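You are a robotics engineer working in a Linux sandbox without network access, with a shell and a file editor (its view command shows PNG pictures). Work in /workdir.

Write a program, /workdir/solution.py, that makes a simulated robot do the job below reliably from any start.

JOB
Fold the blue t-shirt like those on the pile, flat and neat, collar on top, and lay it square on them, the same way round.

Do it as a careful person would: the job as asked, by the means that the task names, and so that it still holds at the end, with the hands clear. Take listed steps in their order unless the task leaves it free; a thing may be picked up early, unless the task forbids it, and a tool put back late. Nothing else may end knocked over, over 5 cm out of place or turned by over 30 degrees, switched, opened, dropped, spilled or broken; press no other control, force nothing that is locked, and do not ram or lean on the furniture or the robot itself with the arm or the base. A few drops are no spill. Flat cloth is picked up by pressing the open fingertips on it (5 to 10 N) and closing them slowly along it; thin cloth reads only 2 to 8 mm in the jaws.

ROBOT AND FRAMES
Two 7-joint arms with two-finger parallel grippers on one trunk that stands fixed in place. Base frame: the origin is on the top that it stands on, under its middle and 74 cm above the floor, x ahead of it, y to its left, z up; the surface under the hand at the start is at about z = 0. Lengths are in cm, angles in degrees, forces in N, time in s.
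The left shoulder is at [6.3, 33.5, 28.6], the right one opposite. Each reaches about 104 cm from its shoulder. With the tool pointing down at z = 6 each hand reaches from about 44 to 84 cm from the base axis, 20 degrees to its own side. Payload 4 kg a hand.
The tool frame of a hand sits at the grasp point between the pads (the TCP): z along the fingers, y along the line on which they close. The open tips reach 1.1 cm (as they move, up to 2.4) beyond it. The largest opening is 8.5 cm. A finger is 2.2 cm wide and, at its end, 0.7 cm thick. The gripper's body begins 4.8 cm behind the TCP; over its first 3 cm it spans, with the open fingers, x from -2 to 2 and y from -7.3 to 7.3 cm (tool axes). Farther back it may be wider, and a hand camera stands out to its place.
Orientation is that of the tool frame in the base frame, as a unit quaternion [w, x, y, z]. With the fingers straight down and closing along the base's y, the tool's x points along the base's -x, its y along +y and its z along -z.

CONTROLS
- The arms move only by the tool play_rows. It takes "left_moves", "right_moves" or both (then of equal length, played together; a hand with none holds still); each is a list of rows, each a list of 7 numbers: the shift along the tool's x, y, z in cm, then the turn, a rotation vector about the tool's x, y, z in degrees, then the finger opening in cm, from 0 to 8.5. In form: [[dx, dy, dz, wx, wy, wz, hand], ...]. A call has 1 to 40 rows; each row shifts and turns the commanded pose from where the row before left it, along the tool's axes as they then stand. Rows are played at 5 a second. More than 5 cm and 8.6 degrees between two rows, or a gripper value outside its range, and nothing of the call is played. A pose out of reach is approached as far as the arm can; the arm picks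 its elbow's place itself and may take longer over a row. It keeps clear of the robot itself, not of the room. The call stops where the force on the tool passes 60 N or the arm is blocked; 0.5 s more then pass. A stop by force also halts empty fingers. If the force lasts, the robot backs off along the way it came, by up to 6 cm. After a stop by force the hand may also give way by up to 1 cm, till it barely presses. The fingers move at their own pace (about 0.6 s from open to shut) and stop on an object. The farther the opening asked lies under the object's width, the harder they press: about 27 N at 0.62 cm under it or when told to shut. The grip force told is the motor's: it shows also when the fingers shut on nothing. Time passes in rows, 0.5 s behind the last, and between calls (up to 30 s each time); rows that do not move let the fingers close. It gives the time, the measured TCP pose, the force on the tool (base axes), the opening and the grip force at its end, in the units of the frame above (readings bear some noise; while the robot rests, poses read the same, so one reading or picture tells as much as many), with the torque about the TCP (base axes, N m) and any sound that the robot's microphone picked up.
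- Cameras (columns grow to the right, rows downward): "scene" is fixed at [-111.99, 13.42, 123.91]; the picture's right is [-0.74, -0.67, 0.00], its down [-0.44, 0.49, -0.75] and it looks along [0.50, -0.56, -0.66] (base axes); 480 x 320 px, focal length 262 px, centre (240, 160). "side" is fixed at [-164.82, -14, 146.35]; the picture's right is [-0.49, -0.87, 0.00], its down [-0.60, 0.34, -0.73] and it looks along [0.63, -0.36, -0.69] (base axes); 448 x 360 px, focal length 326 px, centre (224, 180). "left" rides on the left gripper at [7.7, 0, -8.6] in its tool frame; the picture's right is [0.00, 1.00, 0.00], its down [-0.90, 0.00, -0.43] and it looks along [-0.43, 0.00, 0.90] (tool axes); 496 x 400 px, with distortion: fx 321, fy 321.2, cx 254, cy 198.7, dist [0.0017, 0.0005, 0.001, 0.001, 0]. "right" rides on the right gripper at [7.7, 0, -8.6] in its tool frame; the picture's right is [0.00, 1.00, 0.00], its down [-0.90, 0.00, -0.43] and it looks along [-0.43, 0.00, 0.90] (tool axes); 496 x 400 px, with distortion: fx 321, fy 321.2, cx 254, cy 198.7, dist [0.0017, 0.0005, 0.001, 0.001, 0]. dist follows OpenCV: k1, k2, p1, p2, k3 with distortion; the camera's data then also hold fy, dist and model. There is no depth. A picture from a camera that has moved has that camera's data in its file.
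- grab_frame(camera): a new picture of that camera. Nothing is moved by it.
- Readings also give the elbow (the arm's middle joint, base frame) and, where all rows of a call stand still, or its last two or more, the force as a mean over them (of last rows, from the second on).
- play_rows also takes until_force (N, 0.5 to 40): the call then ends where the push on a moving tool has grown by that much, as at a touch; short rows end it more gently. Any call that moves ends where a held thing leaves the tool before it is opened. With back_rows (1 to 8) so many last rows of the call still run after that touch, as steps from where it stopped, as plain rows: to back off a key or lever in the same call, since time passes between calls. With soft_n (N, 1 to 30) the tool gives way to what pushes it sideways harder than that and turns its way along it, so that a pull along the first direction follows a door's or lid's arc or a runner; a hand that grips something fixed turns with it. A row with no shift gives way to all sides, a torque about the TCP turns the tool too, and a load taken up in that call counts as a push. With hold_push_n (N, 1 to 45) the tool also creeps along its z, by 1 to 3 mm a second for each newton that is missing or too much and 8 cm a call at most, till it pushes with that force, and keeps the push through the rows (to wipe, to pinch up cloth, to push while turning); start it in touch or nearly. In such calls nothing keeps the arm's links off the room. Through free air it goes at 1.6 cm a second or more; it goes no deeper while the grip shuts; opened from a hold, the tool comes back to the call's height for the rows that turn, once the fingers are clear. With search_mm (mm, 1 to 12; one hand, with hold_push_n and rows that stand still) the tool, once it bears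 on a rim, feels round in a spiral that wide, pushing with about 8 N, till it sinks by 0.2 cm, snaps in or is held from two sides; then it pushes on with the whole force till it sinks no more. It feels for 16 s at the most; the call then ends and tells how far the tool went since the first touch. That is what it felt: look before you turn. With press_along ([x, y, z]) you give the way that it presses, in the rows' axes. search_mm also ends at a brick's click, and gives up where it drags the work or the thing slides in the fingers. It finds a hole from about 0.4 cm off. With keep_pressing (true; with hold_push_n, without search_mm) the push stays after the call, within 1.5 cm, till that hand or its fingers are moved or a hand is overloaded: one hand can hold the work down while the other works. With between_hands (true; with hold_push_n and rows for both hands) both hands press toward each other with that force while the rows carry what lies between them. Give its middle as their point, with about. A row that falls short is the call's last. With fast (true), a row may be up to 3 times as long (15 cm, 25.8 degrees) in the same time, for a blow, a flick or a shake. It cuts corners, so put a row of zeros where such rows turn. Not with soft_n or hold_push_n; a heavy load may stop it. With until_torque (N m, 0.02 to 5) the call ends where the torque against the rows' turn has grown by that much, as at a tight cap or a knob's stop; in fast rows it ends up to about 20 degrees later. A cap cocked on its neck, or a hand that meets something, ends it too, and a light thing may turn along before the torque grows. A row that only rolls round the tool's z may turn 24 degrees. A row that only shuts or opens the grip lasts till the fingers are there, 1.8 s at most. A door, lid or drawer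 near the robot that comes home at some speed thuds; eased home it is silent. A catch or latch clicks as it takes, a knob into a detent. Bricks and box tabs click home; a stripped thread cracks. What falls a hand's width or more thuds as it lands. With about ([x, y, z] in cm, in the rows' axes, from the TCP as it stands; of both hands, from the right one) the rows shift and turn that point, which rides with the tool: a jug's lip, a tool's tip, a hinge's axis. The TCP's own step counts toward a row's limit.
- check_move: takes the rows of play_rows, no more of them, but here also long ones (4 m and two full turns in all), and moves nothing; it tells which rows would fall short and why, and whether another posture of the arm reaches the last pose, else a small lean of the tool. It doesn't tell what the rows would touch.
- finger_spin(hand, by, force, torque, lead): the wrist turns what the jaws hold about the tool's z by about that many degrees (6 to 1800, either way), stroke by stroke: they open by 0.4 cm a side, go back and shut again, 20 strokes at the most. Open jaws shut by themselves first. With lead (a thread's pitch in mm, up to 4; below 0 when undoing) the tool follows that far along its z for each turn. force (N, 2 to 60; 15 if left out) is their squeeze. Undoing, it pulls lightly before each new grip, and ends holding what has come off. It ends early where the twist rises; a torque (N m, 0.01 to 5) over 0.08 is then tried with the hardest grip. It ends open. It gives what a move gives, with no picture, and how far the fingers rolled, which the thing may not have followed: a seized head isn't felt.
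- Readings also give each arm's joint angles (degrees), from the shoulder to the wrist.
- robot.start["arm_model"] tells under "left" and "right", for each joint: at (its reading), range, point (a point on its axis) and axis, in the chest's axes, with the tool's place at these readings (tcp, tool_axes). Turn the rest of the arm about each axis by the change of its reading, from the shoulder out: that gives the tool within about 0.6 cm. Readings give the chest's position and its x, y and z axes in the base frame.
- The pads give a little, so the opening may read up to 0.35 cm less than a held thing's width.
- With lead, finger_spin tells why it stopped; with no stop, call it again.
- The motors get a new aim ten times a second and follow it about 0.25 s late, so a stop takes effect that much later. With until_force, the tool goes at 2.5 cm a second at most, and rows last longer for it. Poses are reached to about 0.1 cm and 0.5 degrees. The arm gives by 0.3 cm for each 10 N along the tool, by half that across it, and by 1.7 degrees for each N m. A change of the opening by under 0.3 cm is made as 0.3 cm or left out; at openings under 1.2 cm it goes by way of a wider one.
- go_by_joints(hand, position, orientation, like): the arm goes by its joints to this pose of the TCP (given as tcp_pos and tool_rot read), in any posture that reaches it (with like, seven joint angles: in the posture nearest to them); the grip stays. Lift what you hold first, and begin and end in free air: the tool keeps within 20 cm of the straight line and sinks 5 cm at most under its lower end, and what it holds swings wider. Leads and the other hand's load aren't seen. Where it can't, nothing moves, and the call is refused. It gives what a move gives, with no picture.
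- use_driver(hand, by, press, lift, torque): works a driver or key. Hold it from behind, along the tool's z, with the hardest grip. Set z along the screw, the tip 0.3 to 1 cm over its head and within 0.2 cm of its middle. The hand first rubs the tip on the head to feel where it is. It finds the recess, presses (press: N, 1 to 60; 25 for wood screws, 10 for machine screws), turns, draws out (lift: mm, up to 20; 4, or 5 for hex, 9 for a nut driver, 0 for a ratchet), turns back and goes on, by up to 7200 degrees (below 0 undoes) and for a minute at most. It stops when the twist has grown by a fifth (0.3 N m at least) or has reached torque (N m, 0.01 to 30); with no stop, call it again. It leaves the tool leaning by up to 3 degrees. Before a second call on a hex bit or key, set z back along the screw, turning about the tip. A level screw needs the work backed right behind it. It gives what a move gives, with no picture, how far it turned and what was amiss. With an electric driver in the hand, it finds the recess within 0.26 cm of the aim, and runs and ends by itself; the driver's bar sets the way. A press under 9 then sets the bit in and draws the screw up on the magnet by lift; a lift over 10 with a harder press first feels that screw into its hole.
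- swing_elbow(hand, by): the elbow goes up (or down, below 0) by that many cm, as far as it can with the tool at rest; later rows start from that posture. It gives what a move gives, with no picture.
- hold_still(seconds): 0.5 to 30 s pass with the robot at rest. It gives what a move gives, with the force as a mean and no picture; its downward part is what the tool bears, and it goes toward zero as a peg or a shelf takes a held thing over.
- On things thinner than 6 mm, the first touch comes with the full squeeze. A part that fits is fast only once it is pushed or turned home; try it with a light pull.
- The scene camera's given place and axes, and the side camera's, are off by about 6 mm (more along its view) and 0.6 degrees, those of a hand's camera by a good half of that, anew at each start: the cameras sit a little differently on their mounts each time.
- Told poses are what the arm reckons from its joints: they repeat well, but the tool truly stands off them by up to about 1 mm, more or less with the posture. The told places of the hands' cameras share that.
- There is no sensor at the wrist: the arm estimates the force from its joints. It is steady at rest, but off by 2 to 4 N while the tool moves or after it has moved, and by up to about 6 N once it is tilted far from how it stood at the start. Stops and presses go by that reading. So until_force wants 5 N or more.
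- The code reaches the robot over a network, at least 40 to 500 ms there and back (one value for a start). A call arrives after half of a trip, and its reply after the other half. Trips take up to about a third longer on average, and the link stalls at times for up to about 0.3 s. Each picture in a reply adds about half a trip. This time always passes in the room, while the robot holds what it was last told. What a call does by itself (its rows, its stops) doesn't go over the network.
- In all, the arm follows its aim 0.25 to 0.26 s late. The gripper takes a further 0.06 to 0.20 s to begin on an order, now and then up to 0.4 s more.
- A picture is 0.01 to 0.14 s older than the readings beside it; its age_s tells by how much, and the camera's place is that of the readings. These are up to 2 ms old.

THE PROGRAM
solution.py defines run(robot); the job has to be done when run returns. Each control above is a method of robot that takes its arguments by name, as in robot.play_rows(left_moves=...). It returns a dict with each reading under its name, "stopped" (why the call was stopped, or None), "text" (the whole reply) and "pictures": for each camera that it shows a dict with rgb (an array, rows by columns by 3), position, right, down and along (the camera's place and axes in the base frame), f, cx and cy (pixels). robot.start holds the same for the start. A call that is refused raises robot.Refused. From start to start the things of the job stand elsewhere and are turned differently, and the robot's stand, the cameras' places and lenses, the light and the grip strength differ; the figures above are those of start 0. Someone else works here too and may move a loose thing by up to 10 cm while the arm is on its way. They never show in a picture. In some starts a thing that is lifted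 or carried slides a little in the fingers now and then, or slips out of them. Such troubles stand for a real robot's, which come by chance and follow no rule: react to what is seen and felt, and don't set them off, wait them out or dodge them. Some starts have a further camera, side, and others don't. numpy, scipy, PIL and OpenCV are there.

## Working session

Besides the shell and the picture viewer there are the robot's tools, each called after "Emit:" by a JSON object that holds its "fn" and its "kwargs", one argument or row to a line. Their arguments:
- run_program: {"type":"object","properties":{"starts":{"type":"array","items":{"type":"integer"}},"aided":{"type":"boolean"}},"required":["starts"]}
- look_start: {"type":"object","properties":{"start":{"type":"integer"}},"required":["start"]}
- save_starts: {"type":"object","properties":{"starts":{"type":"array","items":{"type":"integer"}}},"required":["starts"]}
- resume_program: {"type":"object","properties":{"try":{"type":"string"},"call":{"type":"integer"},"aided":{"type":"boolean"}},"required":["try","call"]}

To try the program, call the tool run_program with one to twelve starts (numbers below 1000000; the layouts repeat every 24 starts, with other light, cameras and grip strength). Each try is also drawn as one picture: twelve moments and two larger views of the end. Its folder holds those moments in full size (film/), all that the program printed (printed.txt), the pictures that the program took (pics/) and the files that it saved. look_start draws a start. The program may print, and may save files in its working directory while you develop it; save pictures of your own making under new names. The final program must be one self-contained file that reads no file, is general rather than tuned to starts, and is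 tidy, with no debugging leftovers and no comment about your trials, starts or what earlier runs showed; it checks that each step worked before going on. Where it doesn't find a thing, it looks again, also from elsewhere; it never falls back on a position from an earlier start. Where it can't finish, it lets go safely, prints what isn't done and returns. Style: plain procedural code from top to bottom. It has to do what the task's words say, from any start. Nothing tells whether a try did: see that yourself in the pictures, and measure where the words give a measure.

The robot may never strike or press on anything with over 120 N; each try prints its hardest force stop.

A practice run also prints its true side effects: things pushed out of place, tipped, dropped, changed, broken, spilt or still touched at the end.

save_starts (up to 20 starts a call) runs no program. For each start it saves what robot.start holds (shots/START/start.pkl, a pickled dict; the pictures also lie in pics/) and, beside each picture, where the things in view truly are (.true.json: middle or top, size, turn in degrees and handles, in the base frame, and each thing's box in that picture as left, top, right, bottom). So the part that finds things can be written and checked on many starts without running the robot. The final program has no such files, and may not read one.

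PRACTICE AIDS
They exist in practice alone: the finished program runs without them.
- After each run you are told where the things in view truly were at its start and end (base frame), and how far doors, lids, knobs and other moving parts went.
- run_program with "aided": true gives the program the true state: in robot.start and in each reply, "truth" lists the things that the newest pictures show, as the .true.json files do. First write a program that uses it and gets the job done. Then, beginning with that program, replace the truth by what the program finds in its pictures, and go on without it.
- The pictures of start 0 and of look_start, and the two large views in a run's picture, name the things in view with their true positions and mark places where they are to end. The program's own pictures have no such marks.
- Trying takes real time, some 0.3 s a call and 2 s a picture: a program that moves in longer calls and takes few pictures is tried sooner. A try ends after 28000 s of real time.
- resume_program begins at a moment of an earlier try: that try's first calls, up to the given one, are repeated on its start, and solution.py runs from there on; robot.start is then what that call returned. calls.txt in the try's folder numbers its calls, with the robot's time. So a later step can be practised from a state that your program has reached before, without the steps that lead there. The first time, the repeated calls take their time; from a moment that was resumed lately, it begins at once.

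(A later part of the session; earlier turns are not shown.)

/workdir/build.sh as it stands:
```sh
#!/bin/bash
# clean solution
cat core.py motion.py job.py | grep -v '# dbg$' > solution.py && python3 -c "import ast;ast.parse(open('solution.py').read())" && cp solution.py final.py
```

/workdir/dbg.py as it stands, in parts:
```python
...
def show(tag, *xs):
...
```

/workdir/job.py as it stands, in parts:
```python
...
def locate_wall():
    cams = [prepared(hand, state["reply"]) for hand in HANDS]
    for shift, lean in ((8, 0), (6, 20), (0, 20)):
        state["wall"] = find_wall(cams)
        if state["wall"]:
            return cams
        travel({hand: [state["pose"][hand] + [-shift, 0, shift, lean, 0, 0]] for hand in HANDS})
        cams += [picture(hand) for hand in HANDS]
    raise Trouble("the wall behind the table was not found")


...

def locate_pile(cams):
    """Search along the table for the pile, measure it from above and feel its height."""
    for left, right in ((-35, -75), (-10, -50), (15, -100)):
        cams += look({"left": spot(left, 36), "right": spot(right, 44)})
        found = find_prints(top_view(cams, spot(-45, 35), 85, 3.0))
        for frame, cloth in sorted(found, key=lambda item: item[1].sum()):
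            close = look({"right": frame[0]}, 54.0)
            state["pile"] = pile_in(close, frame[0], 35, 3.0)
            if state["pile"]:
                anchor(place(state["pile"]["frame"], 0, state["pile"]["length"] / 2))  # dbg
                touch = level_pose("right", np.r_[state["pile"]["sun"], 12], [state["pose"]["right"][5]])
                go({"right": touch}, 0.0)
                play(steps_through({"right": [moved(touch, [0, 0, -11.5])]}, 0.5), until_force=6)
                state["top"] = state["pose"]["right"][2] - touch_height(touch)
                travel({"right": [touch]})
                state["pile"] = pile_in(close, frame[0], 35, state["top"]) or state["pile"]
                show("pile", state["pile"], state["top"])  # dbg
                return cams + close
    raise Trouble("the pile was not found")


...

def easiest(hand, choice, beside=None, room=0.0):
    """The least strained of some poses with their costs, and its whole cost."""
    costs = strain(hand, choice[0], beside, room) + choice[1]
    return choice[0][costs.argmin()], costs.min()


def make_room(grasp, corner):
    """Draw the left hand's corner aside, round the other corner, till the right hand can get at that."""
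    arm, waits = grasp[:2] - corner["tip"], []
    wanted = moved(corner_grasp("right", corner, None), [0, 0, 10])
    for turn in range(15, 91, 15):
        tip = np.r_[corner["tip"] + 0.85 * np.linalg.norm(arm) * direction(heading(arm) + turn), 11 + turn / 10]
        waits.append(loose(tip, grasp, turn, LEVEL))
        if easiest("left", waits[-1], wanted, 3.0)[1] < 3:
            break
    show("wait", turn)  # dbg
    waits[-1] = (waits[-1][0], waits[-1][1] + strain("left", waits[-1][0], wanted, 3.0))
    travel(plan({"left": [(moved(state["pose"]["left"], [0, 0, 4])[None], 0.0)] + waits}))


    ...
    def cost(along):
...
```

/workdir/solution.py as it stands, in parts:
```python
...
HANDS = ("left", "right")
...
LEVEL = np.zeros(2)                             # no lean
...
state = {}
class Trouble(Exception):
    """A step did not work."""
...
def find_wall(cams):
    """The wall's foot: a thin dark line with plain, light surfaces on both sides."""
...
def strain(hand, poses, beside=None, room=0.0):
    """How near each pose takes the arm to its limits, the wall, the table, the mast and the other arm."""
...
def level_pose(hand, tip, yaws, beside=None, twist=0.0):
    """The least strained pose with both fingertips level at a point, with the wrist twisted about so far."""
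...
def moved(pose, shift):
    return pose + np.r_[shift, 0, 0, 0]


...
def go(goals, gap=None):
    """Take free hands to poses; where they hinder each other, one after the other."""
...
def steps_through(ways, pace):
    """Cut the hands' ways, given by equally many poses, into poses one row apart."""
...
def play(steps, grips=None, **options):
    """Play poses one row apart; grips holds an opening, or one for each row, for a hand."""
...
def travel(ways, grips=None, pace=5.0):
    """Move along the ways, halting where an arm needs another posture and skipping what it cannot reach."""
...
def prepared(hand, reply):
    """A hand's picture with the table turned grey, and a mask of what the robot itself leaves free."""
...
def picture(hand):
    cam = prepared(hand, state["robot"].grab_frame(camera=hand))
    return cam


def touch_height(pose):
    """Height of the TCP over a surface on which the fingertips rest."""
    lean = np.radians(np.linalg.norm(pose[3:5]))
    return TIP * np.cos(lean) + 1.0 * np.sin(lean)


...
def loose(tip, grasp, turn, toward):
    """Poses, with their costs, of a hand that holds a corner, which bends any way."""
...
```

```bash
cd /workdir && python3 - <<'E'
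def edit(f,pairs):
    s=open(f).read()
    for a,b in pairs:
        assert s.count(a)==1,(s.count(a),a)
        s=s.replace(a,b)
    open(f,'w').write(s)
edit('job.py',[
('''    cams = [prepared(hand, state["reply"]) for hand in HANDS]
    for shift, lean in ((8, 0), (6, 20), (0, 20)):
        state["wall"] = find_wall(cams)
        if state["wall"]:
            return cams
        travel({hand: [state["pose"][hand] + [-shift, 0, shift, lean, 0, 0]] for hand in HANDS})
        cams += [picture(hand) for hand in HANDS]
    raise Trouble("the wall behind the table was not found")
''','''    """Find the wall in the hands' pictures, raising their view till it shows."""
    cams = [prepared(hand, state["reply"]) for hand in HANDS]
    for shift, lean in ((0, 0), (8, 0), (6, 20), (0, 20)):
        if shift or lean:
            travel({hand: [state["pose"][hand] + [-shift, 0, shift, lean, 0, 0]] for hand in HANDS})
            cams += [picture(hand) for hand in HANDS]
        state["wall"] = find_wall(cams)
        if state["wall"]:
            return cams
    raise Trouble("the wall behind the table was not found")
'''),
('''def locate_pile(cams):
''','''def feel_height(xy):
    """Touch what lies at a point with the right hand's fingertips and tell its height."""
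    touch = level_pose("right", np.r_[xy, 12], [state["pose"]["right"][5]])
    go({"right": touch}, 0.0)
    play(steps_through({"right": [moved(touch, [0, 0, -11.5])]}, 0.5), until_force=6)
    felt, height = state["reply"]["stopped"], state["pose"]["right"][2] - touch_height(touch)
    travel({"right": [touch]})
    if not felt:
        raise Trouble("the pile's top was not felt")
    return height


def locate_pile(cams):
'''),
('''                touch = level_pose("right", np.r_[state["pile"]["sun"], 12], [state["pose"]["right"][5]])
                go({"right": touch}, 0.0)
                play(steps_through({"right": [moved(touch, [0, 0, -11.5])]}, 0.5), until_force=6)
                state["top"] = state["pose"]["right"][2] - touch_height(touch)
                travel({"right": [touch]})
''','''                state["top"] = feel_height(state["pile"]["sun"])
'''),
('''def easiest(hand, choice, beside=None, room=0.0):
    """The least strained of some poses with their costs, and its whole cost."""
    costs = strain(hand, choice[0], beside, room) + choice[1]
    return choice[0][costs.argmin()], costs.min()


''',''),
('''        waits.append(loose(tip, grasp, turn, LEVEL))
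        if easiest("left", waits[-1], wanted, 3.0)[1] < 3:
            break
    show("wait", turn)  # dbg
    waits[-1] = (waits[-1][0], waits[-1][1] + strain("left", waits[-1][0], wanted, 3.0))
''','''        poses, costs = loose(tip, grasp, turn, LEVEL)
        waits.append((poses, costs))
        costs = costs + strain("left", poses, wanted, 3.0)
        if costs.min() < 3:
            break
    show("wait", turn)  # dbg
    waits[-1] = poses, costs
'''),
])
E
./build.sh; sed -n '/^def spread_out/,$p' solution.py
```

```text
def spread_out(grasps, centre):
    """Turn the shirt round by its hem, hang it out and lay it on its back, with its collar to the wall."""
    left, right = tips()
    bearing = heading(state["wall"][0]) + wrap(heading(left - right) - heading(state["wall"][0]))
    stations = [(left + 4 * UP, right + 10 * UP, LEVEL)]
    for share in np.arange(1, 7) / 6:
        middle = spot(centre - 2.5, 22) + (1 - share) ** 2 * ((left + right)[:2] / 2 - spot(centre - 2.5, 22))
        half = (15 + 5.5 * share) * direction(bearing + share * (heading(left_of(state["wall"][0])) - bearing))
        height = 14 + 44 * share
        stations.append((np.r_[middle + half, height], np.r_[middle - half, height], LEVEL))

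    def level(out, height, along=centre):
        return above(spot(along + HALF_SPAN, out), height), above(spot(along - HALF_SPAN, out), height), LEVEL

    carry(grasps, stations + [level(13, LAY_WAY[0][1], centre - 2.5)], 5.0, loose)
    wait(0.6)
    carry(grasps, [level(*point) for point in LAY_WAY], 3.5, loose)
    let_go()


def step_aside(hand):
    """Take a hand up and out of the other one's way."""
    first = along_wall(state["pile"]["frame"][0])
    tip = spot(first - 8, 36, 42) if hand == "right" else spot(first + 50, 20, 36)
    go({hand: level_pose(hand, tip, state["pose"][hand][5] + np.arange(-90, 91, 15))}, 8.5)


def overview(near, z, height):
    """Look down on a place with the hand on its side."""
    hand = "left" if along_wall(near - state["pile"]["frame"][0]) > 20 else "right"
    yaws = heading(state["wall"][0]) + np.array([-180, 180] if hand == "right" else [-180, 0, 180, 360])
    step_aside(other(hand))
    go({hand: view_pose(hand, near, height, yaws, state["pose"][other(hand)])}, 8.5)
    return top_view([picture(hand)], near, 45, z)


def side_edge(rim, side, top, bottom):
    """How far to one side the shirt reaches between two heights; a safe guess where that does not show."""
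    x = side * rim[(side * rim[:, 0] > 7) & (rim[:, 1] > top) & (rim[:, 1] < bottom), 0]
    if len(x) < 5 or x.max() > HALF_BODY + 5:
        return HALF_BODY - 2
    return min(np.median(x[x > x.max() - 2.5]), HALF_BODY + 0.7)


def end_edge(rim):
    """How far the shirt reaches below its collar."""
    ys = rim[(np.abs(rim[:, 0]) < 10) & (rim[:, 1] > 25), 1]
    if len(ys) < 5:
        raise Trouble("the shirt's lower edge was not seen")
    return np.median(ys)


def take_fold(grasps, gap):
    """Pinch a ridge of the cloth with both hands."""
    go({hand: moved(grasps[hand], [0, 0, 9]) for hand in HANDS}, gap)
    pinch(grasps, gap)
    if not all(map(holds, HANDS)):
        raise Slipped("the cloth was not caught")


def work_shift():
    """How far the pile has to go to the left and toward the wall for both hands to reach all over it."""
    collar = state["pile"]["frame"][0]
    for back in (0.0, from_wall(collar) - 11):
        out = from_wall(collar) - back + 10 - from_wall(SHOULDER["left"])
        limit = along_wall(SHOULDER["left"]) - np.sqrt(REACH ** 2 - out ** 2)
        left = max(0.0, limit - (along_wall(collar) - HALF_FOLDED - 0.7))
        if left < PILE_PLAY or along_wall(SHOULDER["right"]) - along_wall(collar) - left > 34:
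            break
    return left, back


def swung_clear(frame, corner, edge):
    """A shirt's frame with the fold end swung left: clear of an edge on its right, as far as the mast allows."""
    short = edge + HALF_BODY + 1.5 - along_wall(place(frame, 0, corner[1]))
    for shift in np.arange(np.clip(short, 0, 6.5), 0, -0.5):
        down = direction(heading(frame[1]) - np.degrees(0.8 * shift / (corner[1] - 3)))
        swung = place(frame, 0.2 * shift, 3) - 3 * down, down
        if np.linalg.norm(place(swung, *corner)) > 8.3:
            return swung
    return frame


def fold_hem_under(near, edge):
    """Lift the shirt by a line across its waist and lay it down again with the lower half beneath."""
    for attempt in range(3):
        waist = state["pile"]["length"] + 1.1 - PLEAT * bool(attempt)
        frame, rim = see_shirt(near, False)
        left, right = (side_edge(rim, side, waist - 7, waist) - 2.8 for side in (1, -1))
        laid = swung_clear(frame, (left + 0.6, waist - 0.5), edge)

        def level(axes, y, height, lean=0, wider=0.6):
            return (*[above(place(axes, x, y), height) for x in (left + wider, -right - wider)], -lean * axes[1])

        grasps = ridge_pair(*level(frame, waist, 0, 0, 0)[:2])[0]
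        try:
            take_fold(grasps, WAIST_GAP + 0.5 * attempt)
            carry(grasps, [level(frame, waist - 1.5, 4, 0, 0), level(frame, waist - 12.5, 17),
                           level(frame, 8.5, 29.5), level(laid, 5, 32.5)])
        except Slipped:
            put_back(grasps)
            continue
        carry(grasps, [level(laid, 5, 30.5), level(laid, waist - 14.5, 16),
                       level(laid, waist - 3.5, 5, 20), level(laid, waist - 0.5, 1, 30)], 3.5)
        let_go()
        return place(laid, 0, COLLAR_TO_SUN)
    raise Trouble("the shirt's waist could not be held")


def push_pile(goal, x, y):
    """Push the pile by its foot, along its own x or y, till that side is where the goal frame has it."""
    pile = state["pile"]
    size = np.array([pile["width"], pile["length"]]) / 2
    side = [0, size[1]] - np.array([x, y]) * (size + 1.8)
    start, stop = place(pile["frame"], *(side - 2.5 * np.array([x, y]))), place(goal, *side)
    way = place(goal, x, y) - goal[0]
    stop = start + way * ((stop - start) @ way)
    poses, costs = ridge_poses("right", np.r_[start, 0], way)
    leans = poses[:, 3:5] @ way
    poses[:, :3] += 1.25 * rotation(poses).apply([0, 0, 1]) + np.outer(0.5 + np.abs(np.sin(np.radians(leans))), UP)
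    costs += 0.01 * (leans - 25 * (x < 0 or y > 0)) ** 2 + 0.05 * over(-10 - leans)     # the wrist stays off the pile
    for shift in (13 * UP, np.r_[stop - start, 0], np.r_[stop - start, 13]):
        costs += strain("right", moved(poses, shift), state["pose"]["left"])
    first = poses[costs.argmin()]
    last = moved(first, np.r_[stop - start, 0])
    go({"right": moved(first, [0, 0, 13])}, 8.5)
    travel({"right": [moved(first, 3 * UP)]})
    travel({"right": [first, last]}, None, 1.5)
    play(steps_through({"right": [moved(last, np.r_[-3.5 * way, 0.3])]}, 1.5), until_force=30)
    travel({"right": [moved(last, np.r_[-3.5 * way, 13])]})
    pile["frame"] = pile["frame"][0] + way * ((goal[0] - pile["frame"][0]) @ way), goal[1]


def see_print(near, z, folded=True):
    """The frame at the sun nearest to a place, square to the fold below it, and the cloth's rim in it."""
    for out, height in ((0, 56), (6, 50), (-6, 60)):
        view = overview(near - out * state["wall"][0], z, height)
        prints = sorted(find_prints(view), key=lambda found: np.linalg.norm(found[0][0] - near))
        if prints and np.linalg.norm(prints[0][0][0] - near) < 16:
            break
    else:
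        raise Trouble("the print of a shirt was not found where it should lie")
    frame, (rim, real) = prints[0][0], outline(view, prints[0][1])
    if frame[1] @ state["wall"][0] > -0.9:
        raise Trouble("a shirt does not lie with its collar to the wall")
    for _ in range(2 * folded):
        x, y = local(frame, rim[real]).T
        end = edge_line(*[axis[(np.abs(x) < 10) & (y > 9) & (y < 25)] for axis in (x, y)])
        frame = frame[0], direction(heading(frame[1]) + np.degrees(np.arctan(end[1] if end else 0)))
    return frame, local(frame, rim[real])


def see_shirt(near, folded=True):
    """The frame at the collar of the shirt on the table, and its rim in that frame."""
    frame, rim = see_print(near, 0.6, folded)
    return (place(frame, 0, -COLLAR_TO_SUN), frame[1]), rim + [0, COLLAR_TO_SUN]


def see_pile():
    """Find the pile again by the print on its top."""
    pile = state["pile"]
    frame = see_print(place(pile["frame"], *pile["sun_at"]), pile["print_height"])[0]
    down = direction(heading(frame[1]) - pile["print_turn"])
    pile["frame"] = place((frame[0], down), *-pile["sun_at"]), down


def move_pile(goal):
    """Slide the pile to a frame, nearer to the wall only while it is not to the left, and look that it got there."""
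    for _ in range(3):
        x, y = local(state["pile"]["frame"], goal[0])
        pushes = [push for push, far in (((np.sign(x), 0), x), ((0, np.sign(y)), y)) if abs(far) > PILE_PLAY]
        if not pushes:
            return
        step_aside("left")
        for push in pushes[::-1] if y < 0 else pushes:
            push_pile(goal, *push)
        see_pile()
    if np.linalg.norm(state["pile"]["frame"][0] - goal[0]) > 4:
        raise Trouble("the pile did not slide to its place")


def collar_tips(rim):
    """The point midway between the collar's two tips, if they show."""
    x, y = rim.T
    left, right = (rim[np.argmin(y + 99 * ((side * x < 3) | (side * x > 11)))] for side in (1, -1))
    return (left + right) / 2 if 12 < left[0] - right[0] < 17 and max(abs(left[1]), abs(right[1])) < 3 else None


def pat_down(pats, gap):
    """Press the shirt on the pile flat, spot by spot, with the open fingertips."""
    pile, top = state["pile"], state["top"]
    spots = [place(pile["frame"], x, y) for x, y in pats]
    yaws, size = grid(heading(pile["frame"][1]) + np.arange(-450, 451, 180), np.arange(-36, 37, 12))
    poses = np.c_[np.zeros((len(yaws), 3)), (size * direction(yaws)).T, yaws]
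    reach = (TIP - 0.0175 * gap ** 2) * rotation(poses).apply([0, 0, 1])
    reach[:, 2] -= np.abs(np.sin(np.radians(size)))
    choices = [(moved(poses, np.r_[xy, top + 0.7]) - np.c_[reach, 0 * reach], 0.003 * size ** 2) for xy in spots]
    lows = plan({"right": choices})["right"]
    go({"right": moved(lows[0], [0, 0, 9])}, gap)
    travel({"right": [moved(low, [0, 0, z]) for low in lows for z in (6, 1.5, 0, 0.1, 6)]}, None, 7.0)


def over_pile(rows, x, height, lean=0, lead=0, lower=0):
    """A station over the pile for hands at two heights of the shirt; the right hand may lead to the right."""
    frame, z = state["pile"]["frame"], state["top"] + height
    return (place(frame, x, rows[0] + lower, z), place(frame, x - lead, rows[1] + lower - 0.012 * lead ** 2, z),
            -lean * left_of(frame[1]))


def roll_way(rows, gathered, sideways):
    """Stations from which the hanging shirt's right side lands on the pile, and the rest is turned over it.

    The hand at the thick, stiff end leads; the sideways share tells how far the shirt comes in across the pile.
    """
    hang, radius = HALF_BODY + HALF_FOLDED - gathered, 2 * HALF_FOLDED - gathered
    land, lower = HALF_BODY - 2 * HALF_FOLDED - 1, 0.4 + 0.9 * sideways
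    return [over_pile(rows, land + 14, hang + 14 * sideways, 0, 0, lower),
            over_pile(rows, land + 4, hang + 5, 0, 1.5, lower),
            over_pile(rows, land, hang, 0, 3.0, lower),
            over_pile(rows, -HALF_FOLDED - 0.7, radius, 0, 5.8, lower),
            over_pile(rows, -HALF_FOLDED, radius - 1, -10, 5.8, lower),
            over_pile(rows, 0.3 * radius - HALF_FOLDED, 0.8 * radius - 1, -20, 2.9, -1.3),
            over_pile(rows, 0.85 * radius - HALF_FOLDED, 0.25 * radius + 0.5, -25, 0, -0.4),
            over_pile(rows, radius - HALF_FOLDED + 0.5, 1.8, -25)]


def roll_onto_pile(near):
    """Lift the shirt by its left fold line and lay it on the pile, first one side under it and then the other."""
    pile = state["pile"]
    for attempt in range(3):
        frame, rim = see_shirt(near)
        length, collar = end_edge(rim), collar_tips(rim)
        if abs(length - pile["length"]) > 6:
            raise Trouble("the hem did not fold under")
        hem = 2 * length - SHIRT_LENGTH
        rows = np.array([np.clip(hem + 1.2, 10, 11.5), length - 3.5])
        pleat = PLEAT * bool(attempt)
        line, gathered = HALF_FOLDED - pleat, SIDE_GAP / 2 - 0.5 + pleat
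        askew = 0.0 if collar is None else 0.6 * np.clip(collar[0], -2, 2)
        grasps = ridge_pair(place(frame, line + askew, rows[0], 0), place(frame, line, rows[1], 0))[0]
        sideways = np.clip(abs(local(pile["frame"], frame[0])[1]) / 18, 0.4, 1)
        way = roll_way(rows + (pile["length"] - length) / 2 - 1.2, gathered, sideways)
        clear = state["top"] + HALF_BODY + HALF_FOLDED - gathered + 6
        lift = [(place(frame, x, rows[0], z), place(frame, x, rows[1], z), LEVEL)
                for x, z in ((HALF_FOLDED - 1, 4), (2, 20), (-8, clear))]
        try:
            take_fold(grasps, SIDE_GAP)
            if min(state["opening"].values()) < 0.5 and not attempt:
                raise Slipped("the layers beneath were not caught")
            carry(grasps, lift + way[:1], 3.5)
        except Slipped:
            put_back(grasps)
            continue
        wait(0.6)
        carry(grasps, way[1:], 3.0)
        let_go()
        return
    raise Trouble("the shirt's side could not be held")


def check_stack():
    """Measure the shirt on the pile; from now on its print tells where the pile is."""
    pile = state["pile"]
    height = state["top"] + 1.5
    frame, rim = see_print(place(pile["frame"], *pile["sun_at"]), height)
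    pile.update(sun_at=local(pile["frame"], frame[0]), print_height=height,
                print_turn=wrap(heading(frame[1]) - heading(pile["frame"][1])))
    rim = local(pile["frame"], np.array([place(frame, *point) for point in rim]))
    outside = np.abs(rim - [0, pile["length"] / 2]) - np.array([pile["width"], pile["length"]]) / 2
    return outside.max() < 3.2 and abs(pile["sun_at"][0]) < 2.5 and abs(pile["print_turn"]) < 8


def put_down():
    """Lower what the hands still hold to the table and let go of it."""
    if any(map(holds, HANDS)):
        lows = [spot(along_wall(tip), np.clip(from_wall(tip), 18, 40), min(tip[2], 12)) for tip in tips()]
        try:
            carry(dict(state["pose"]), [(*lows, LEVEL)], 4.0, loose)
        except Trouble:
            print("The shirt could not be lowered all the way.")
    let_go()


def fold_onto_pile():
    cams = locate_pile(locate_wall())
    pile = state["pile"]
    pile.update(sun_at=local(pile["frame"], pile["sun"]), print_height=state["top"] - 0.8, print_turn=0.0)
    left, back = work_shift()
    work = place(pile["frame"], left, -back), pile["frame"][1]
    edge = along_wall(place(work, pile["width"] / 2 + 0.8, 8))
    near = fold_hem_under(spread_shirt(cams, edge + 26), edge if left > PILE_PLAY else -np.inf)
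    see_pile()
    state["home"] = pile["frame"]
    move_pile((work[0], pile["frame"][1]))
    roll_onto_pile(near)
    step_aside("left")
    pat_down(BODY_PATS, 4.0)
    pat_down(END_PATS, 2.0)
    neat = check_stack()
    move_pile(state["home"])
    if not neat:
        print("The shirt is on the pile, but not square on it.")


def run(robot):
    state.update(robot=robot, pose={}, opening={}, white={}, grip={hand: 8.5 for hand in HANDS}, home=None)
    note(robot.start)
    try:
        fold_onto_pile()
    except (Trouble, robot.Refused) as trouble:
        print("The job is not done:", trouble)
        try:
            put_down()
            if state["home"]:
                move_pile(state["home"])
        except (Trouble, robot.Refused) as trouble:
            print("Things could not be put back:", trouble)
```

```bash
cd /workdir && cat build.sh go.sh dd.sh mk.sh && wc -l solution.py && cat solution.py | head -420
```

```text
#!/bin/bash
# clean solution
cat core.py motion.py job.py | grep -v '# dbg$' > solution.py && python3 -c "import ast;ast.parse(open('solution.py').read())" && cp solution.py final.py
D="span=21.3,hang=72,turn=50,low=3.5,gap=5,over=1.1,reach=103.3,slide=0.2,inset=2.8,wider=0.6,back=5,lift=32.5,draw=-0.5,row=10,line=14,jaw=6,land=1,loop=0.7,pull=0.5,lean=25,clear=14,early=4,drop=1.3,mid=-1.3,down=-1.2,stereo=1,sag=1,skew=3,skew2=5.8,press=0.7,drag=10,pleat=1.6,rend=3.5,force=0,more=1"
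python3 var.py "$D" "$@"
#!/bin/bash
n=$#; h=$(( (n+1)/2 ))
(python3 dry.py ${@:1:$h} > /tmp/a.txt 2>&1 & python3 dry.py ${@:$((h+1))} > /tmp/b.txt 2>&1; wait); cat /tmp/a.txt /tmp/b.txt | grep -v '^$' | cut -c1-200 | head -${N:-45}
#!/bin/bash
cat core.py motion.py dbg.py "$@" > solution.py && python3 -c "import ast;ast.parse(open('solution.py').read())"
1355 solution.py
"""Fold the crumpled blue t-shirt and lay it on the pile of folded ones.

1. Find the wall behind the table, and find and measure the pile.
2. Take the hem's corners, hang the shirt out and lay it on its back, collar to the wall.
3. Lift it by the waist and lay it down with its lower half beneath.
4. Slide the pile to where both hands reach all over it.
5. Lift the shirt by its left fold line and lay it on the pile with both sides beneath.
6. Pat it flat, measure it and slide the pile back to its place.

Lengths are in cm and angles in degrees.
"""
import cv2
import numpy as np
from scipy.spatial.distance import cdist
from scipy.spatial.transform import Rotation

# The robot
HANDS = ("left", "right")
SHOULDER = {"left": np.array([6.0, 33.0, 28.6]), "right": np.array([6.0, -33.0, 28.6])}
UPPER_ARM, FOREARM, HAND_LENGTH, REACH = 42.1, 31.4, 31.0, 103.3
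CAMERA_IN_TOOL = np.array([7.7, 0.0, -8.6])
SIGHT_IN_TOOL = np.array([-0.31, 0.0, 0.95])    # the middle of what the fingers leave of the picture
TIP = 2.35                                      # shut fingertips beyond the TCP
UP = np.array([0.0, 0.0, 1.0])
LEVEL = np.zeros(2)                             # no lean
COLUMN = np.outer([-24, -16, -8, 0], UP)        # an arm's foot, from its shoulder
CHANGE = np.array([0.12, 0.12, 0.12, 0.06, 0.06, 0.04])     # weights of a change of pose
SAFE_HEIGHT = 20.0

# Room that the points along an arm keep from the other arm, the wall, the mast and the arms' feet
GIRTH = np.array([7, 8, 9, 10, 11, 12, 11, 10, 9, 8, 7, 7, 7, 7, 7, 5, 4.5])
WALL_ROOM = np.array([9] * 14 + [8, 0, 6])
MAST_ROOM = np.array([12.5] * 9 + [11, 9.5, 9, 9, 9, 9.5, 6.5, 7.5])
FOOT_ROOM = np.array([14, 14.5, 14.5, 11, 11.5])

# The table and the shirts
TABLE_DEPTH = 68.0
SHIRT_LENGTH = 65.5
HALF_BODY = 23.3
HALF_FOLDED = 14.0
COLLAR_TO_SUN = 18.0
PX = 5.0                # pixels per cm in top views

# The handling
HALF_SPAN = 21.3        # of the hands that hold the hem
WAIST_GAP = 5.0         # finger openings that gather two layers of the shirt, and four
SIDE_GAP = 6.5
PLEAT = 1.6             # height of the pleat that a pinch leaves when it is let go
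PILE_PLAY = 2.2         # the pile is not pushed for less

# The hem's distance from the wall and its height while the hanging shirt is laid down
LAY_WAY = ((3, 72), (3.5, 64.5), (11.4, 61), (17, 57.5), (28, 48.5), (41, 34.5), (48.5, 25), (50, 16), (50, 4))

# Where the folded shirt is patted, to the left of its collar and below it: all over, then along its thick end
BODY_PATS = ((-8.5, 32), (-11.5, 32), (-11.5, 22), (-7, 27), (-7, 19), (-11.5, 11), (-8, 7.5), (-3, 13),
             (4, 13), (8, 7.5), (11.5, 11), (7, 20), (11.5, 22), (11.5, 33))
END_PATS = ((-11.8, 34.3), (-11.8, 29), (-9, 34.3), (-12, 32.5), (-10.5, 30), (-11, 33.5), (12.5, 34),
            (12.5, 30), (10, 33.5), (7, 34), (3, 34), (-1, 34), (-5, 34), (12, 32))

state = {}


class Trouble(Exception):
    """A step did not work."""


class FellShort(Trouble):
    """An arm did not get where it was sent."""


class Slipped(Trouble):
    """A hand does not hold the cloth."""


def unit(v):
    v = np.asarray(v, float)
    return v / max(np.linalg.norm(v), 1e-9)


def units(rows):
    return rows / np.maximum(np.linalg.norm(rows, axis=-1, keepdims=True), 1e-9)


def heading(v):
    return np.degrees(np.arctan2(v[1], v[0]))


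def direction(degrees):
    return np.array([np.cos(np.radians(degrees)), np.sin(np.radians(degrees))])


def left_of(v):
    return np.array([-v[1], v[0]])


def wrap(degrees):
    return (degrees + 180.0) % 360.0 - 180.0


def from_wall(xy):
    return state["wall"][1] - np.asarray(xy)[..., :2] @ state["wall"][0]


def along_wall(xy):
    return np.asarray(xy)[..., :2] @ left_of(state["wall"][0])


def spot(along, out, *height):
    """The point so far to the left of the robot, along the wall, and so far out from the wall."""
    normal, distance = state["wall"]
    return np.r_[along * left_of(normal) + (distance - out) * normal, height]


# A shirt's frame is its origin and the direction from its collar down; x runs across it, to the left.

def place(frame, x, y, *height):
    return np.r_[frame[0] - x * left_of(frame[1]) + y * frame[1], height]


def local(frame, xy):
    return (np.asarray(xy)[..., :2] - frame[0]) @ np.c_[-left_of(frame[1]), frame[1]]


# ---------------------------------------------------------------- seeing

def project(cam, points):
    d = np.asarray(points, float) - np.asarray(cam["position"])
    depth = d @ np.asarray(cam["along"])
    safe = np.maximum(depth, 1e-3)
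    x, y = d @ np.asarray(cam["right"]) / safe, d @ np.asarray(cam["down"]) / safe
    if cam.get("dist") is not None:
        k1, k2, p1, p2, k3 = cam["dist"]
        r = np.minimum(x * x + y * y, 2.0)
        g = 1 + k1 * r + k2 * r * r + k3 * r ** 3
        x, y = (x * g + 2 * p1 * x * y + p2 * (r + 2 * x * x),
                y * g + p1 * (r + 2 * y * y) + 2 * p2 * x * y)
    uv = np.stack([cam["cx"] + cam["f"] * x, cam["cy"] + cam.get("fy", cam["f"]) * y], -1)
    uv[depth < 1] = -1000
    return uv


def to_plane(cam, u, v, z):
    rays = (np.outer((u - cam["cx"]) / cam["f"], cam["right"])
            + np.outer((v - cam["cy"]) / cam.get("fy", cam["f"]), cam["down"]) + cam["along"])
    reach = (z - cam["position"][2]) / np.minimum(rays[:, 2:], -1e-3)
    return (np.asarray(cam["position"]) + rays * reach)[:, :2]


def table_colour(rgb):
    pixels = rgb.reshape(-1, 3).astype(float)
    plain = (np.ptp(pixels, axis=1) < 0.35 * pixels[:, 0]) & (pixels[:, 0] > pixels[:, 2]) & (pixels[:, 0] > 70)
    return np.median(pixels[plain], 0) if plain.sum() > 500 else np.array([155.0, 148.0, 130.0])


def colours(rgb):
    """Masks of the shirts' blue and of the yellow print, in a picture whose table is grey."""
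    r, g, b = cv2.split(cv2.GaussianBlur(rgb.astype(np.float32), (0, 0), 0.8))
    blue = b - r > 0.2 * (b + r) + 3
    greener = cv2.GaussianBlur(blue * (g - r - 0.38 * (b - r)), (0, 0), 3) > 0.5
    return blue & ~greener, (r - b > 0.12 * (r + b)) & (g > 0.7 * r) & (r > 80)


def top_view(cams, middle, half, z):
    """The plane at height z as seen from above; rows run along the base's x, columns along its y."""
    steps = (np.arange(int(2 * half * PX)) + 0.5) / PX - half
    x, y = np.meshgrid(middle[0] + steps, middle[1] + steps, indexing="ij")
    points = np.stack([x, y, np.full_like(x, z)], -1)
    rgb, best = np.zeros(x.shape + (3,), np.uint8), np.zeros(x.shape)
    for cam in cams:
        uv = project(cam, points).astype(np.float32)
        free = cv2.remap(cam["free"], uv[..., 0], uv[..., 1], cv2.INTER_NEAREST)
        steep = free * (cam["position"][2] - z) / np.linalg.norm(points - cam["position"], axis=-1)
        take = steep > best
        rgb[take] = cv2.remap(cam["rgb"], uv[..., 0], uv[..., 1], cv2.INTER_LINEAR)[take]
        best = np.maximum(best, steep)
    blue, yellow = colours(rgb)
    seen = best > 0
    return {"rgb": rgb, "seen": seen, "blue": blue & seen, "yellow": yellow & seen,
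            "xy": points[..., :2], "origin": points[0, 0, :2]}


def at(view, layer, xy):
    index = np.rint((np.asarray(xy) - view["origin"]) * PX).astype(int)
    index = np.clip(index, 0, layer.shape[0] - 1)
    return layer[index[..., 0], index[..., 1]]


def disc(radius):
    size = 2 * int(round(radius * PX)) + 1
    return cv2.getStructuringElement(cv2.MORPH_ELLIPSE, (size, size))


def blobs(mask, least_area):
    """Filled connected pieces of a mask, the largest first."""
    contours, _ = cv2.findContours(mask.astype(np.uint8), cv2.RETR_EXTERNAL, cv2.CHAIN_APPROX_NONE)
    found = []
    for contour in sorted(contours, key=cv2.contourArea, reverse=True):
        if cv2.contourArea(contour) >= least_area * PX * PX:
            found.append(cv2.drawContours(np.zeros(mask.shape, np.uint8), [contour], -1, 1, -1) > 0)
    return found


def outline(view, mask, spacing=0.25):
    """A blob's rim as evenly spaced points, counter-clockwise, and which of them are truly its rim."""
    contours, _ = cv2.findContours(mask.astype(np.uint8), cv2.RETR_EXTERNAL, cv2.CHAIN_APPROX_NONE)
    rim = max(contours, key=cv2.contourArea)[:, 0, ::-1] / PX + view["origin"]
    rim = (np.roll(rim, 1, 0) + rim + np.roll(rim, -1, 0)) / 3
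    if np.sum(rim[:, 0] * np.roll(rim[:, 1], -1) - rim[:, 1] * np.roll(rim[:, 0], -1)) < 0:
        rim = rim[::-1]
    closed = np.vstack([rim, rim[:1]])
    length = np.r_[0, np.cumsum(np.linalg.norm(np.diff(closed, axis=0), axis=1))]
    marks = np.arange(0, length[-1], spacing)
    rim = np.c_[np.interp(marks, length, closed[:, 0]), np.interp(marks, length, closed[:, 1])]
    inner = cv2.erode(view["seen"].astype(np.uint8), disc(0.6), borderValue=0)
    return rim, at(view, inner, rim) > 0


def fit_line(points):
    middle = points.mean(0)
    _, spread, axes = np.linalg.svd(points - middle, full_matrices=False)
    along = axes[0] * np.sign(axes[0] @ (points[-1] - points[0]) + 1e-9)
    return middle, along, spread[1] / np.sqrt(len(points))


def square_corners(rim, real, arm=7.0, slack=16.0, rough=0.16):
    """Convex corners of about a right angle with two straight edges."""
    n, k = len(rim), int(arm / 0.25)
    back, ahead = np.roll(rim, k, 0) - rim, np.roll(rim, -k, 0) - rim
    angle = np.degrees(np.arctan2(ahead[:, 0] * back[:, 1] - ahead[:, 1] * back[:, 0],
                                  (ahead * back).sum(1))) % 360
    found = []
    for i in np.nonzero(angle < 125)[0]:
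        near = np.arange(i - k, i + k + 1) % n
        if angle[i] > angle[near[k // 2:-(k // 2)]].min() or not real[near].all():
            continue
        p, a, rough_a = fit_line(rim[near[k - 3::-1]])
        q, b, rough_b = fit_line(rim[near[k + 3:]])
        spread = np.degrees(np.arccos(np.clip(a @ b, -1, 1)))
        if abs(spread - 90) < slack and max(rough_a, rough_b) < rough:
            tip = p + a * np.linalg.solve(np.c_[a, -b], q - p)[0]
            found.append({"tip": tip, "back": a, "ahead": b, "index": i,
                          "flaw": abs(spread - 90) / slack + (rough_a + rough_b) / rough})
    return found


def find_wall(cams):
    """The wall's foot: a thin dark line with plain, light surfaces on both sides."""
    points, weights = [], []
    for cam in cams:
        rgb = cv2.GaussianBlur(cam["rgb"].astype(np.float32), (0, 0), 1.2)
        grey = rgb.mean(2)
        closed = cv2.morphologyEx(grey, cv2.MORPH_CLOSE, np.ones((15, 15), np.uint8))
        plain = ((rgb.max(2) - rgb.min(2) < 0.26 * rgb.max(2)) & (closed > 0.6 * np.median(grey))
                 & (rgb[..., 2] < 1.28 * rgb[..., 0]))
        plain = cv2.erode(plain.astype(np.uint8) & cam["free"], np.ones((21, 21), np.uint8))
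        depth = 1 - grey / np.maximum(closed, 1)
        v, u = np.nonzero((depth > 0.06) & (plain > 0))
        points.append(to_plane(cam, u, v, 0.0))
        weights.append(np.minimum(depth[v, u], 0.25))
    points, weights = np.vstack(points), np.concatenate(weights)
    best = (0.0, 0.0, 0.0)
    for angle in np.arange(-90, 90, 0.5):
        votes, edges = np.histogram(points @ direction(angle), np.arange(20, 110, 0.25), weights=weights)
        votes = np.convolve(votes, np.ones(3), "same")
        if votes.max() > best[0]:
            best = (votes.max(), angle, edges[votes.argmax()] + 0.125)
    return (direction(best[1]), best[2]) if best[0] > 25 else None


def find_prints(view):
    """Frames of the prints in view, with the cloth around each: a sun, with lettering below it."""
    found = []
    for cloth in blobs(view["blue"], 300):
        inner = cv2.erode(cloth.astype(np.uint8), disc(1.0)) > 0
        discs = cv2.morphologyEx((view["yellow"] & inner).astype(np.uint8), cv2.MORPH_OPEN, disc(0.8))
        for sun in blobs(discs, 6):
            centre = view["xy"][sun].mean(0)
            away = np.linalg.norm(view["xy"] - centre, axis=-1)
            ring = inner & view["seen"] & (away > 5.4) & (away < 12.5)
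            red = view["rgb"][..., 0]
            letters = view["xy"][ring & ~view["yellow"] & (red > 1.5 * np.median(red[ring]))]
            if len(letters) > 6 * PX * PX:
                middle, along, _ = fit_line(letters)
                down = left_of(along) * np.sign(left_of(along) @ (middle - centre))
                found.append(((centre, down), cloth))
    return found


def edge_line(along, across):
    """Offset and slope of a straight edge, from points of which a few may stray."""
    if len(along) < 24:
        return None
    half = len(along) // 2
    order = np.argsort(along)
    a, b = order[:half], order[-half:]
    slope = np.median((across[b] - across[a]) / np.maximum(along[b] - along[a], 1e-3))
    return np.median(across - slope * along), slope


def collar_height(x, y):
    """Where the collar's two tips lie along a shirt, from rim points in its print's frame."""
    tips = [y[(side * x > 3) & (side * x < 11) & (y < -10) & (y > -25)] for side in (-1, 1)]
    return None if min(map(len, tips)) < 12 else np.mean([tip.min() for tip in tips])


def folded_shape(view, frame, cloth):
    """Frame at the collar, width and length of a folded shirt that is seen whole."""
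    rim, real = outline(view, cloth)
    for _ in range(2):
        x, y = local(frame, rim[real]).T
        near = (np.abs(x) < 10) & (y > 9) & (y < 25)
        end = edge_line(x[near], y[near])
        if end is None:
            return None
        frame = (frame[0], direction(heading(frame[1]) + np.degrees(np.arctan(end[1]))))
    x, y = local(frame, rim[real]).T
    sides = [x[(side * x > 8) & (side * x < 19) & (y > -10) & (y < end[0] - 3)] for side in (-1, 1)]
    collar = collar_height(x, y)
    if collar is None or min(map(len, sides)) < 40:
        return None
    right, left = map(np.median, sides)
    return {"frame": (place(frame, (left + right) / 2, collar), frame[1]), "sun": frame[0],
            "width": left - right, "length": end[0] - collar}


# ---------------------------------------------------------------- moving
# A pose is [x, y, z, lean x, lean y, yaw]: the fingers lean from straight down toward
# (lean x, lean y), in degrees, and the yaw is not wrapped, as the wrist has end stops.

def rotation(pose):
    pose = np.asarray(pose, float)
    lean = Rotation.from_rotvec(pose[..., [4, 3, 2]] * [1, -1, 0], degrees=True)
    spin = Rotation.from_rotvec(pose[..., [5, 5, 5]] * [0, 0, 1], degrees=True)
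    return lean * spin * Rotation.from_euler("y", 180, degrees=True)


def other(hand):
    return HANDS[hand == "left"]


def note(reply):
    """Take over the readings of a reply."""
    for hand in HANDS:
        tcp = np.array(reply[hand + "_tcp_pos"], float)
        turn = Rotation.from_quat(np.roll(reply[hand + "_tool_rot"], -1))
        axis = turn.apply([0, 0, 1])
        lean = unit(axis[:2]) * np.degrees(np.arccos(np.clip(-axis[2], -1, 1)))
        yaw = heading((Rotation.from_rotvec([-lean[1], lean[0], 0], degrees=True) * turn).apply([-1, 0, 0]))
        if hand in state["pose"]:
            expected = state["pose"][hand][5]
        else:
            last_joint = reply[hand + "_joint angles"][6] * (1 if hand == "right" else -1)
            expected = heading(tcp - HAND_LENGTH * axis - SHOULDER[hand]) + 180 + last_joint
        state["pose"][hand] = np.r_[tcp, lean, expected + wrap(yaw - expected)]
        state["opening"][hand] = reply[hand + "_opening"]
    state["reply"] = reply
    return reply


def arm_joints(hand, poses):
    """Elbow and wrist of an arm that keeps its elbow up, the tool's axes, and the wrist's distance."""
    axes = rotation(poses).as_matrix()
    wrist = poses[:, :3] - HAND_LENGTH * axes[:, :, 2]
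    span = np.linalg.norm(wrist - SHOULDER[hand], axis=1, keepdims=True)
    out = (wrist - SHOULDER[hand]) / span
    up = units(UP - out * out[:, 2:])
    held = np.clip(span, 11, UPPER_ARM + FOREARM - 0.1)
    ahead = (UPPER_ARM ** 2 - FOREARM ** 2 + held ** 2) / (2 * held)
    elbow = SHOULDER[hand] + out * ahead + up * np.sqrt(np.maximum(UPPER_ARM ** 2 - ahead ** 2, 0))
    return elbow, wrist, axes, span[:, 0]


def arm_points(hand, poses):
    """Points along the arm, from the shoulder to the gripper's body, then the TCP and the camera."""
    elbow, wrist, axes, _ = arm_joints(hand, poses)
    shoulder, palm = np.broadcast_to(SHOULDER[hand], elbow.shape), poses[:, :3] - 7 * axes[:, :, 2]
    links = ((shoulder, elbow, 6), (elbow, wrist, 5), (wrist, palm, 4))
    points = [a + (b - a) * (i + 1) / n for a, b, n in links for i in range(n)]
    return np.stack(points + [poses[:, :3], poses[:, :3] + axes @ CAMERA_IN_TOOL], 1)


def wrist_angles(hand, poses):
    """The arm's bearing, the wrist's bend and twist, its last joint, and how far it is from straightening."""
    elbow, wrist, axes, _ = arm_joints(hand, poses)
    out = wrist - SHOULDER[hand]
    forearm, side = units(wrist - elbow), units(np.cross(UP, out))
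    tool = np.stack([np.cross(side, forearm), side, forearm], 1) @ axes
    bend = np.degrees(np.arccos(np.clip(tool[:, 2, 2], -1, 1)))
    swing = np.degrees(np.arctan2(tool[:, 1, 2], tool[:, 0, 2]))
    swing = np.where(np.abs(swing) > 110, wrap(swing + 180), swing) * np.minimum(bend / 30, 1)
    twist = np.degrees(np.arctan2(tool[:, 0, 1] - tool[:, 1, 0], -tool[:, 0, 0] - tool[:, 1, 1]))
    bearing = np.degrees(np.arctan2(out[:, 1], out[:, 0]))
    rough = 180 + bearing - poses[:, 5]
    twist = rough + wrap(twist - rough)
    kink = np.where(tool[:, 0, 2] > 0, bend, np.degrees(np.arcsin(np.abs(tool[:, 1, 2]))) / 2)
    return bearing, bend, twist, twist - swing, kink


def over(x):
    return np.maximum(x, 0) ** 2


def strain(hand, poses, beside=None, room=0.0):
    """How near each pose takes the arm to its limits, the wall, the table, the mast and the other arm."""
    elbow, wrist, _, span = arm_joints(hand, poses)
    bearing, bend, twist, last_joint, kink = wrist_angles(hand, poses)
    points = arm_points(hand, poses)

    cost = 0.3 * over(span - 68) + 6 * over(span - 72) + 4 * over(28.5 - span) + 0.2 * over(32 - span)
    cost += 0.3 * over(bend - 106) + over(19 - np.linalg.norm((wrist - SHOULDER[hand])[:, :2], axis=1))
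    cost += 0.2 * over(np.maximum(np.abs(twist), np.abs(last_joint)) - 150) + 0.02 * over(np.abs(bearing) - 120)

    # With a straight wrist the elbow may swing anywhere, so near the wall the wrist stays bent.
    swing_room = from_wall((SHOULDER[hand] + wrist) / 2) - np.sqrt(np.maximum(37 ** 2 - (span / 2) ** 2, 0))
    cost += np.where(swing_room < 10, 0.05 * over(32 - kink), 0.015 * over(24 - kink))
    cost += 3 * over(WALL_ROOM - from_wall(points)).max(1) + 0.15 * over(16 - from_wall(elbow))
    cost += 3 * over(np.minimum(poses[:, 2] + 3, 9) - points[:, -1, 2]) + over(12 - wrist[:, 2])
    cost += 3 * over(MAST_ROOM - np.linalg.norm(points[..., :2], axis=-1)).max(1)

    feet = np.vstack([SHOULDER[arm] + COLUMN for arm in HANDS])
```

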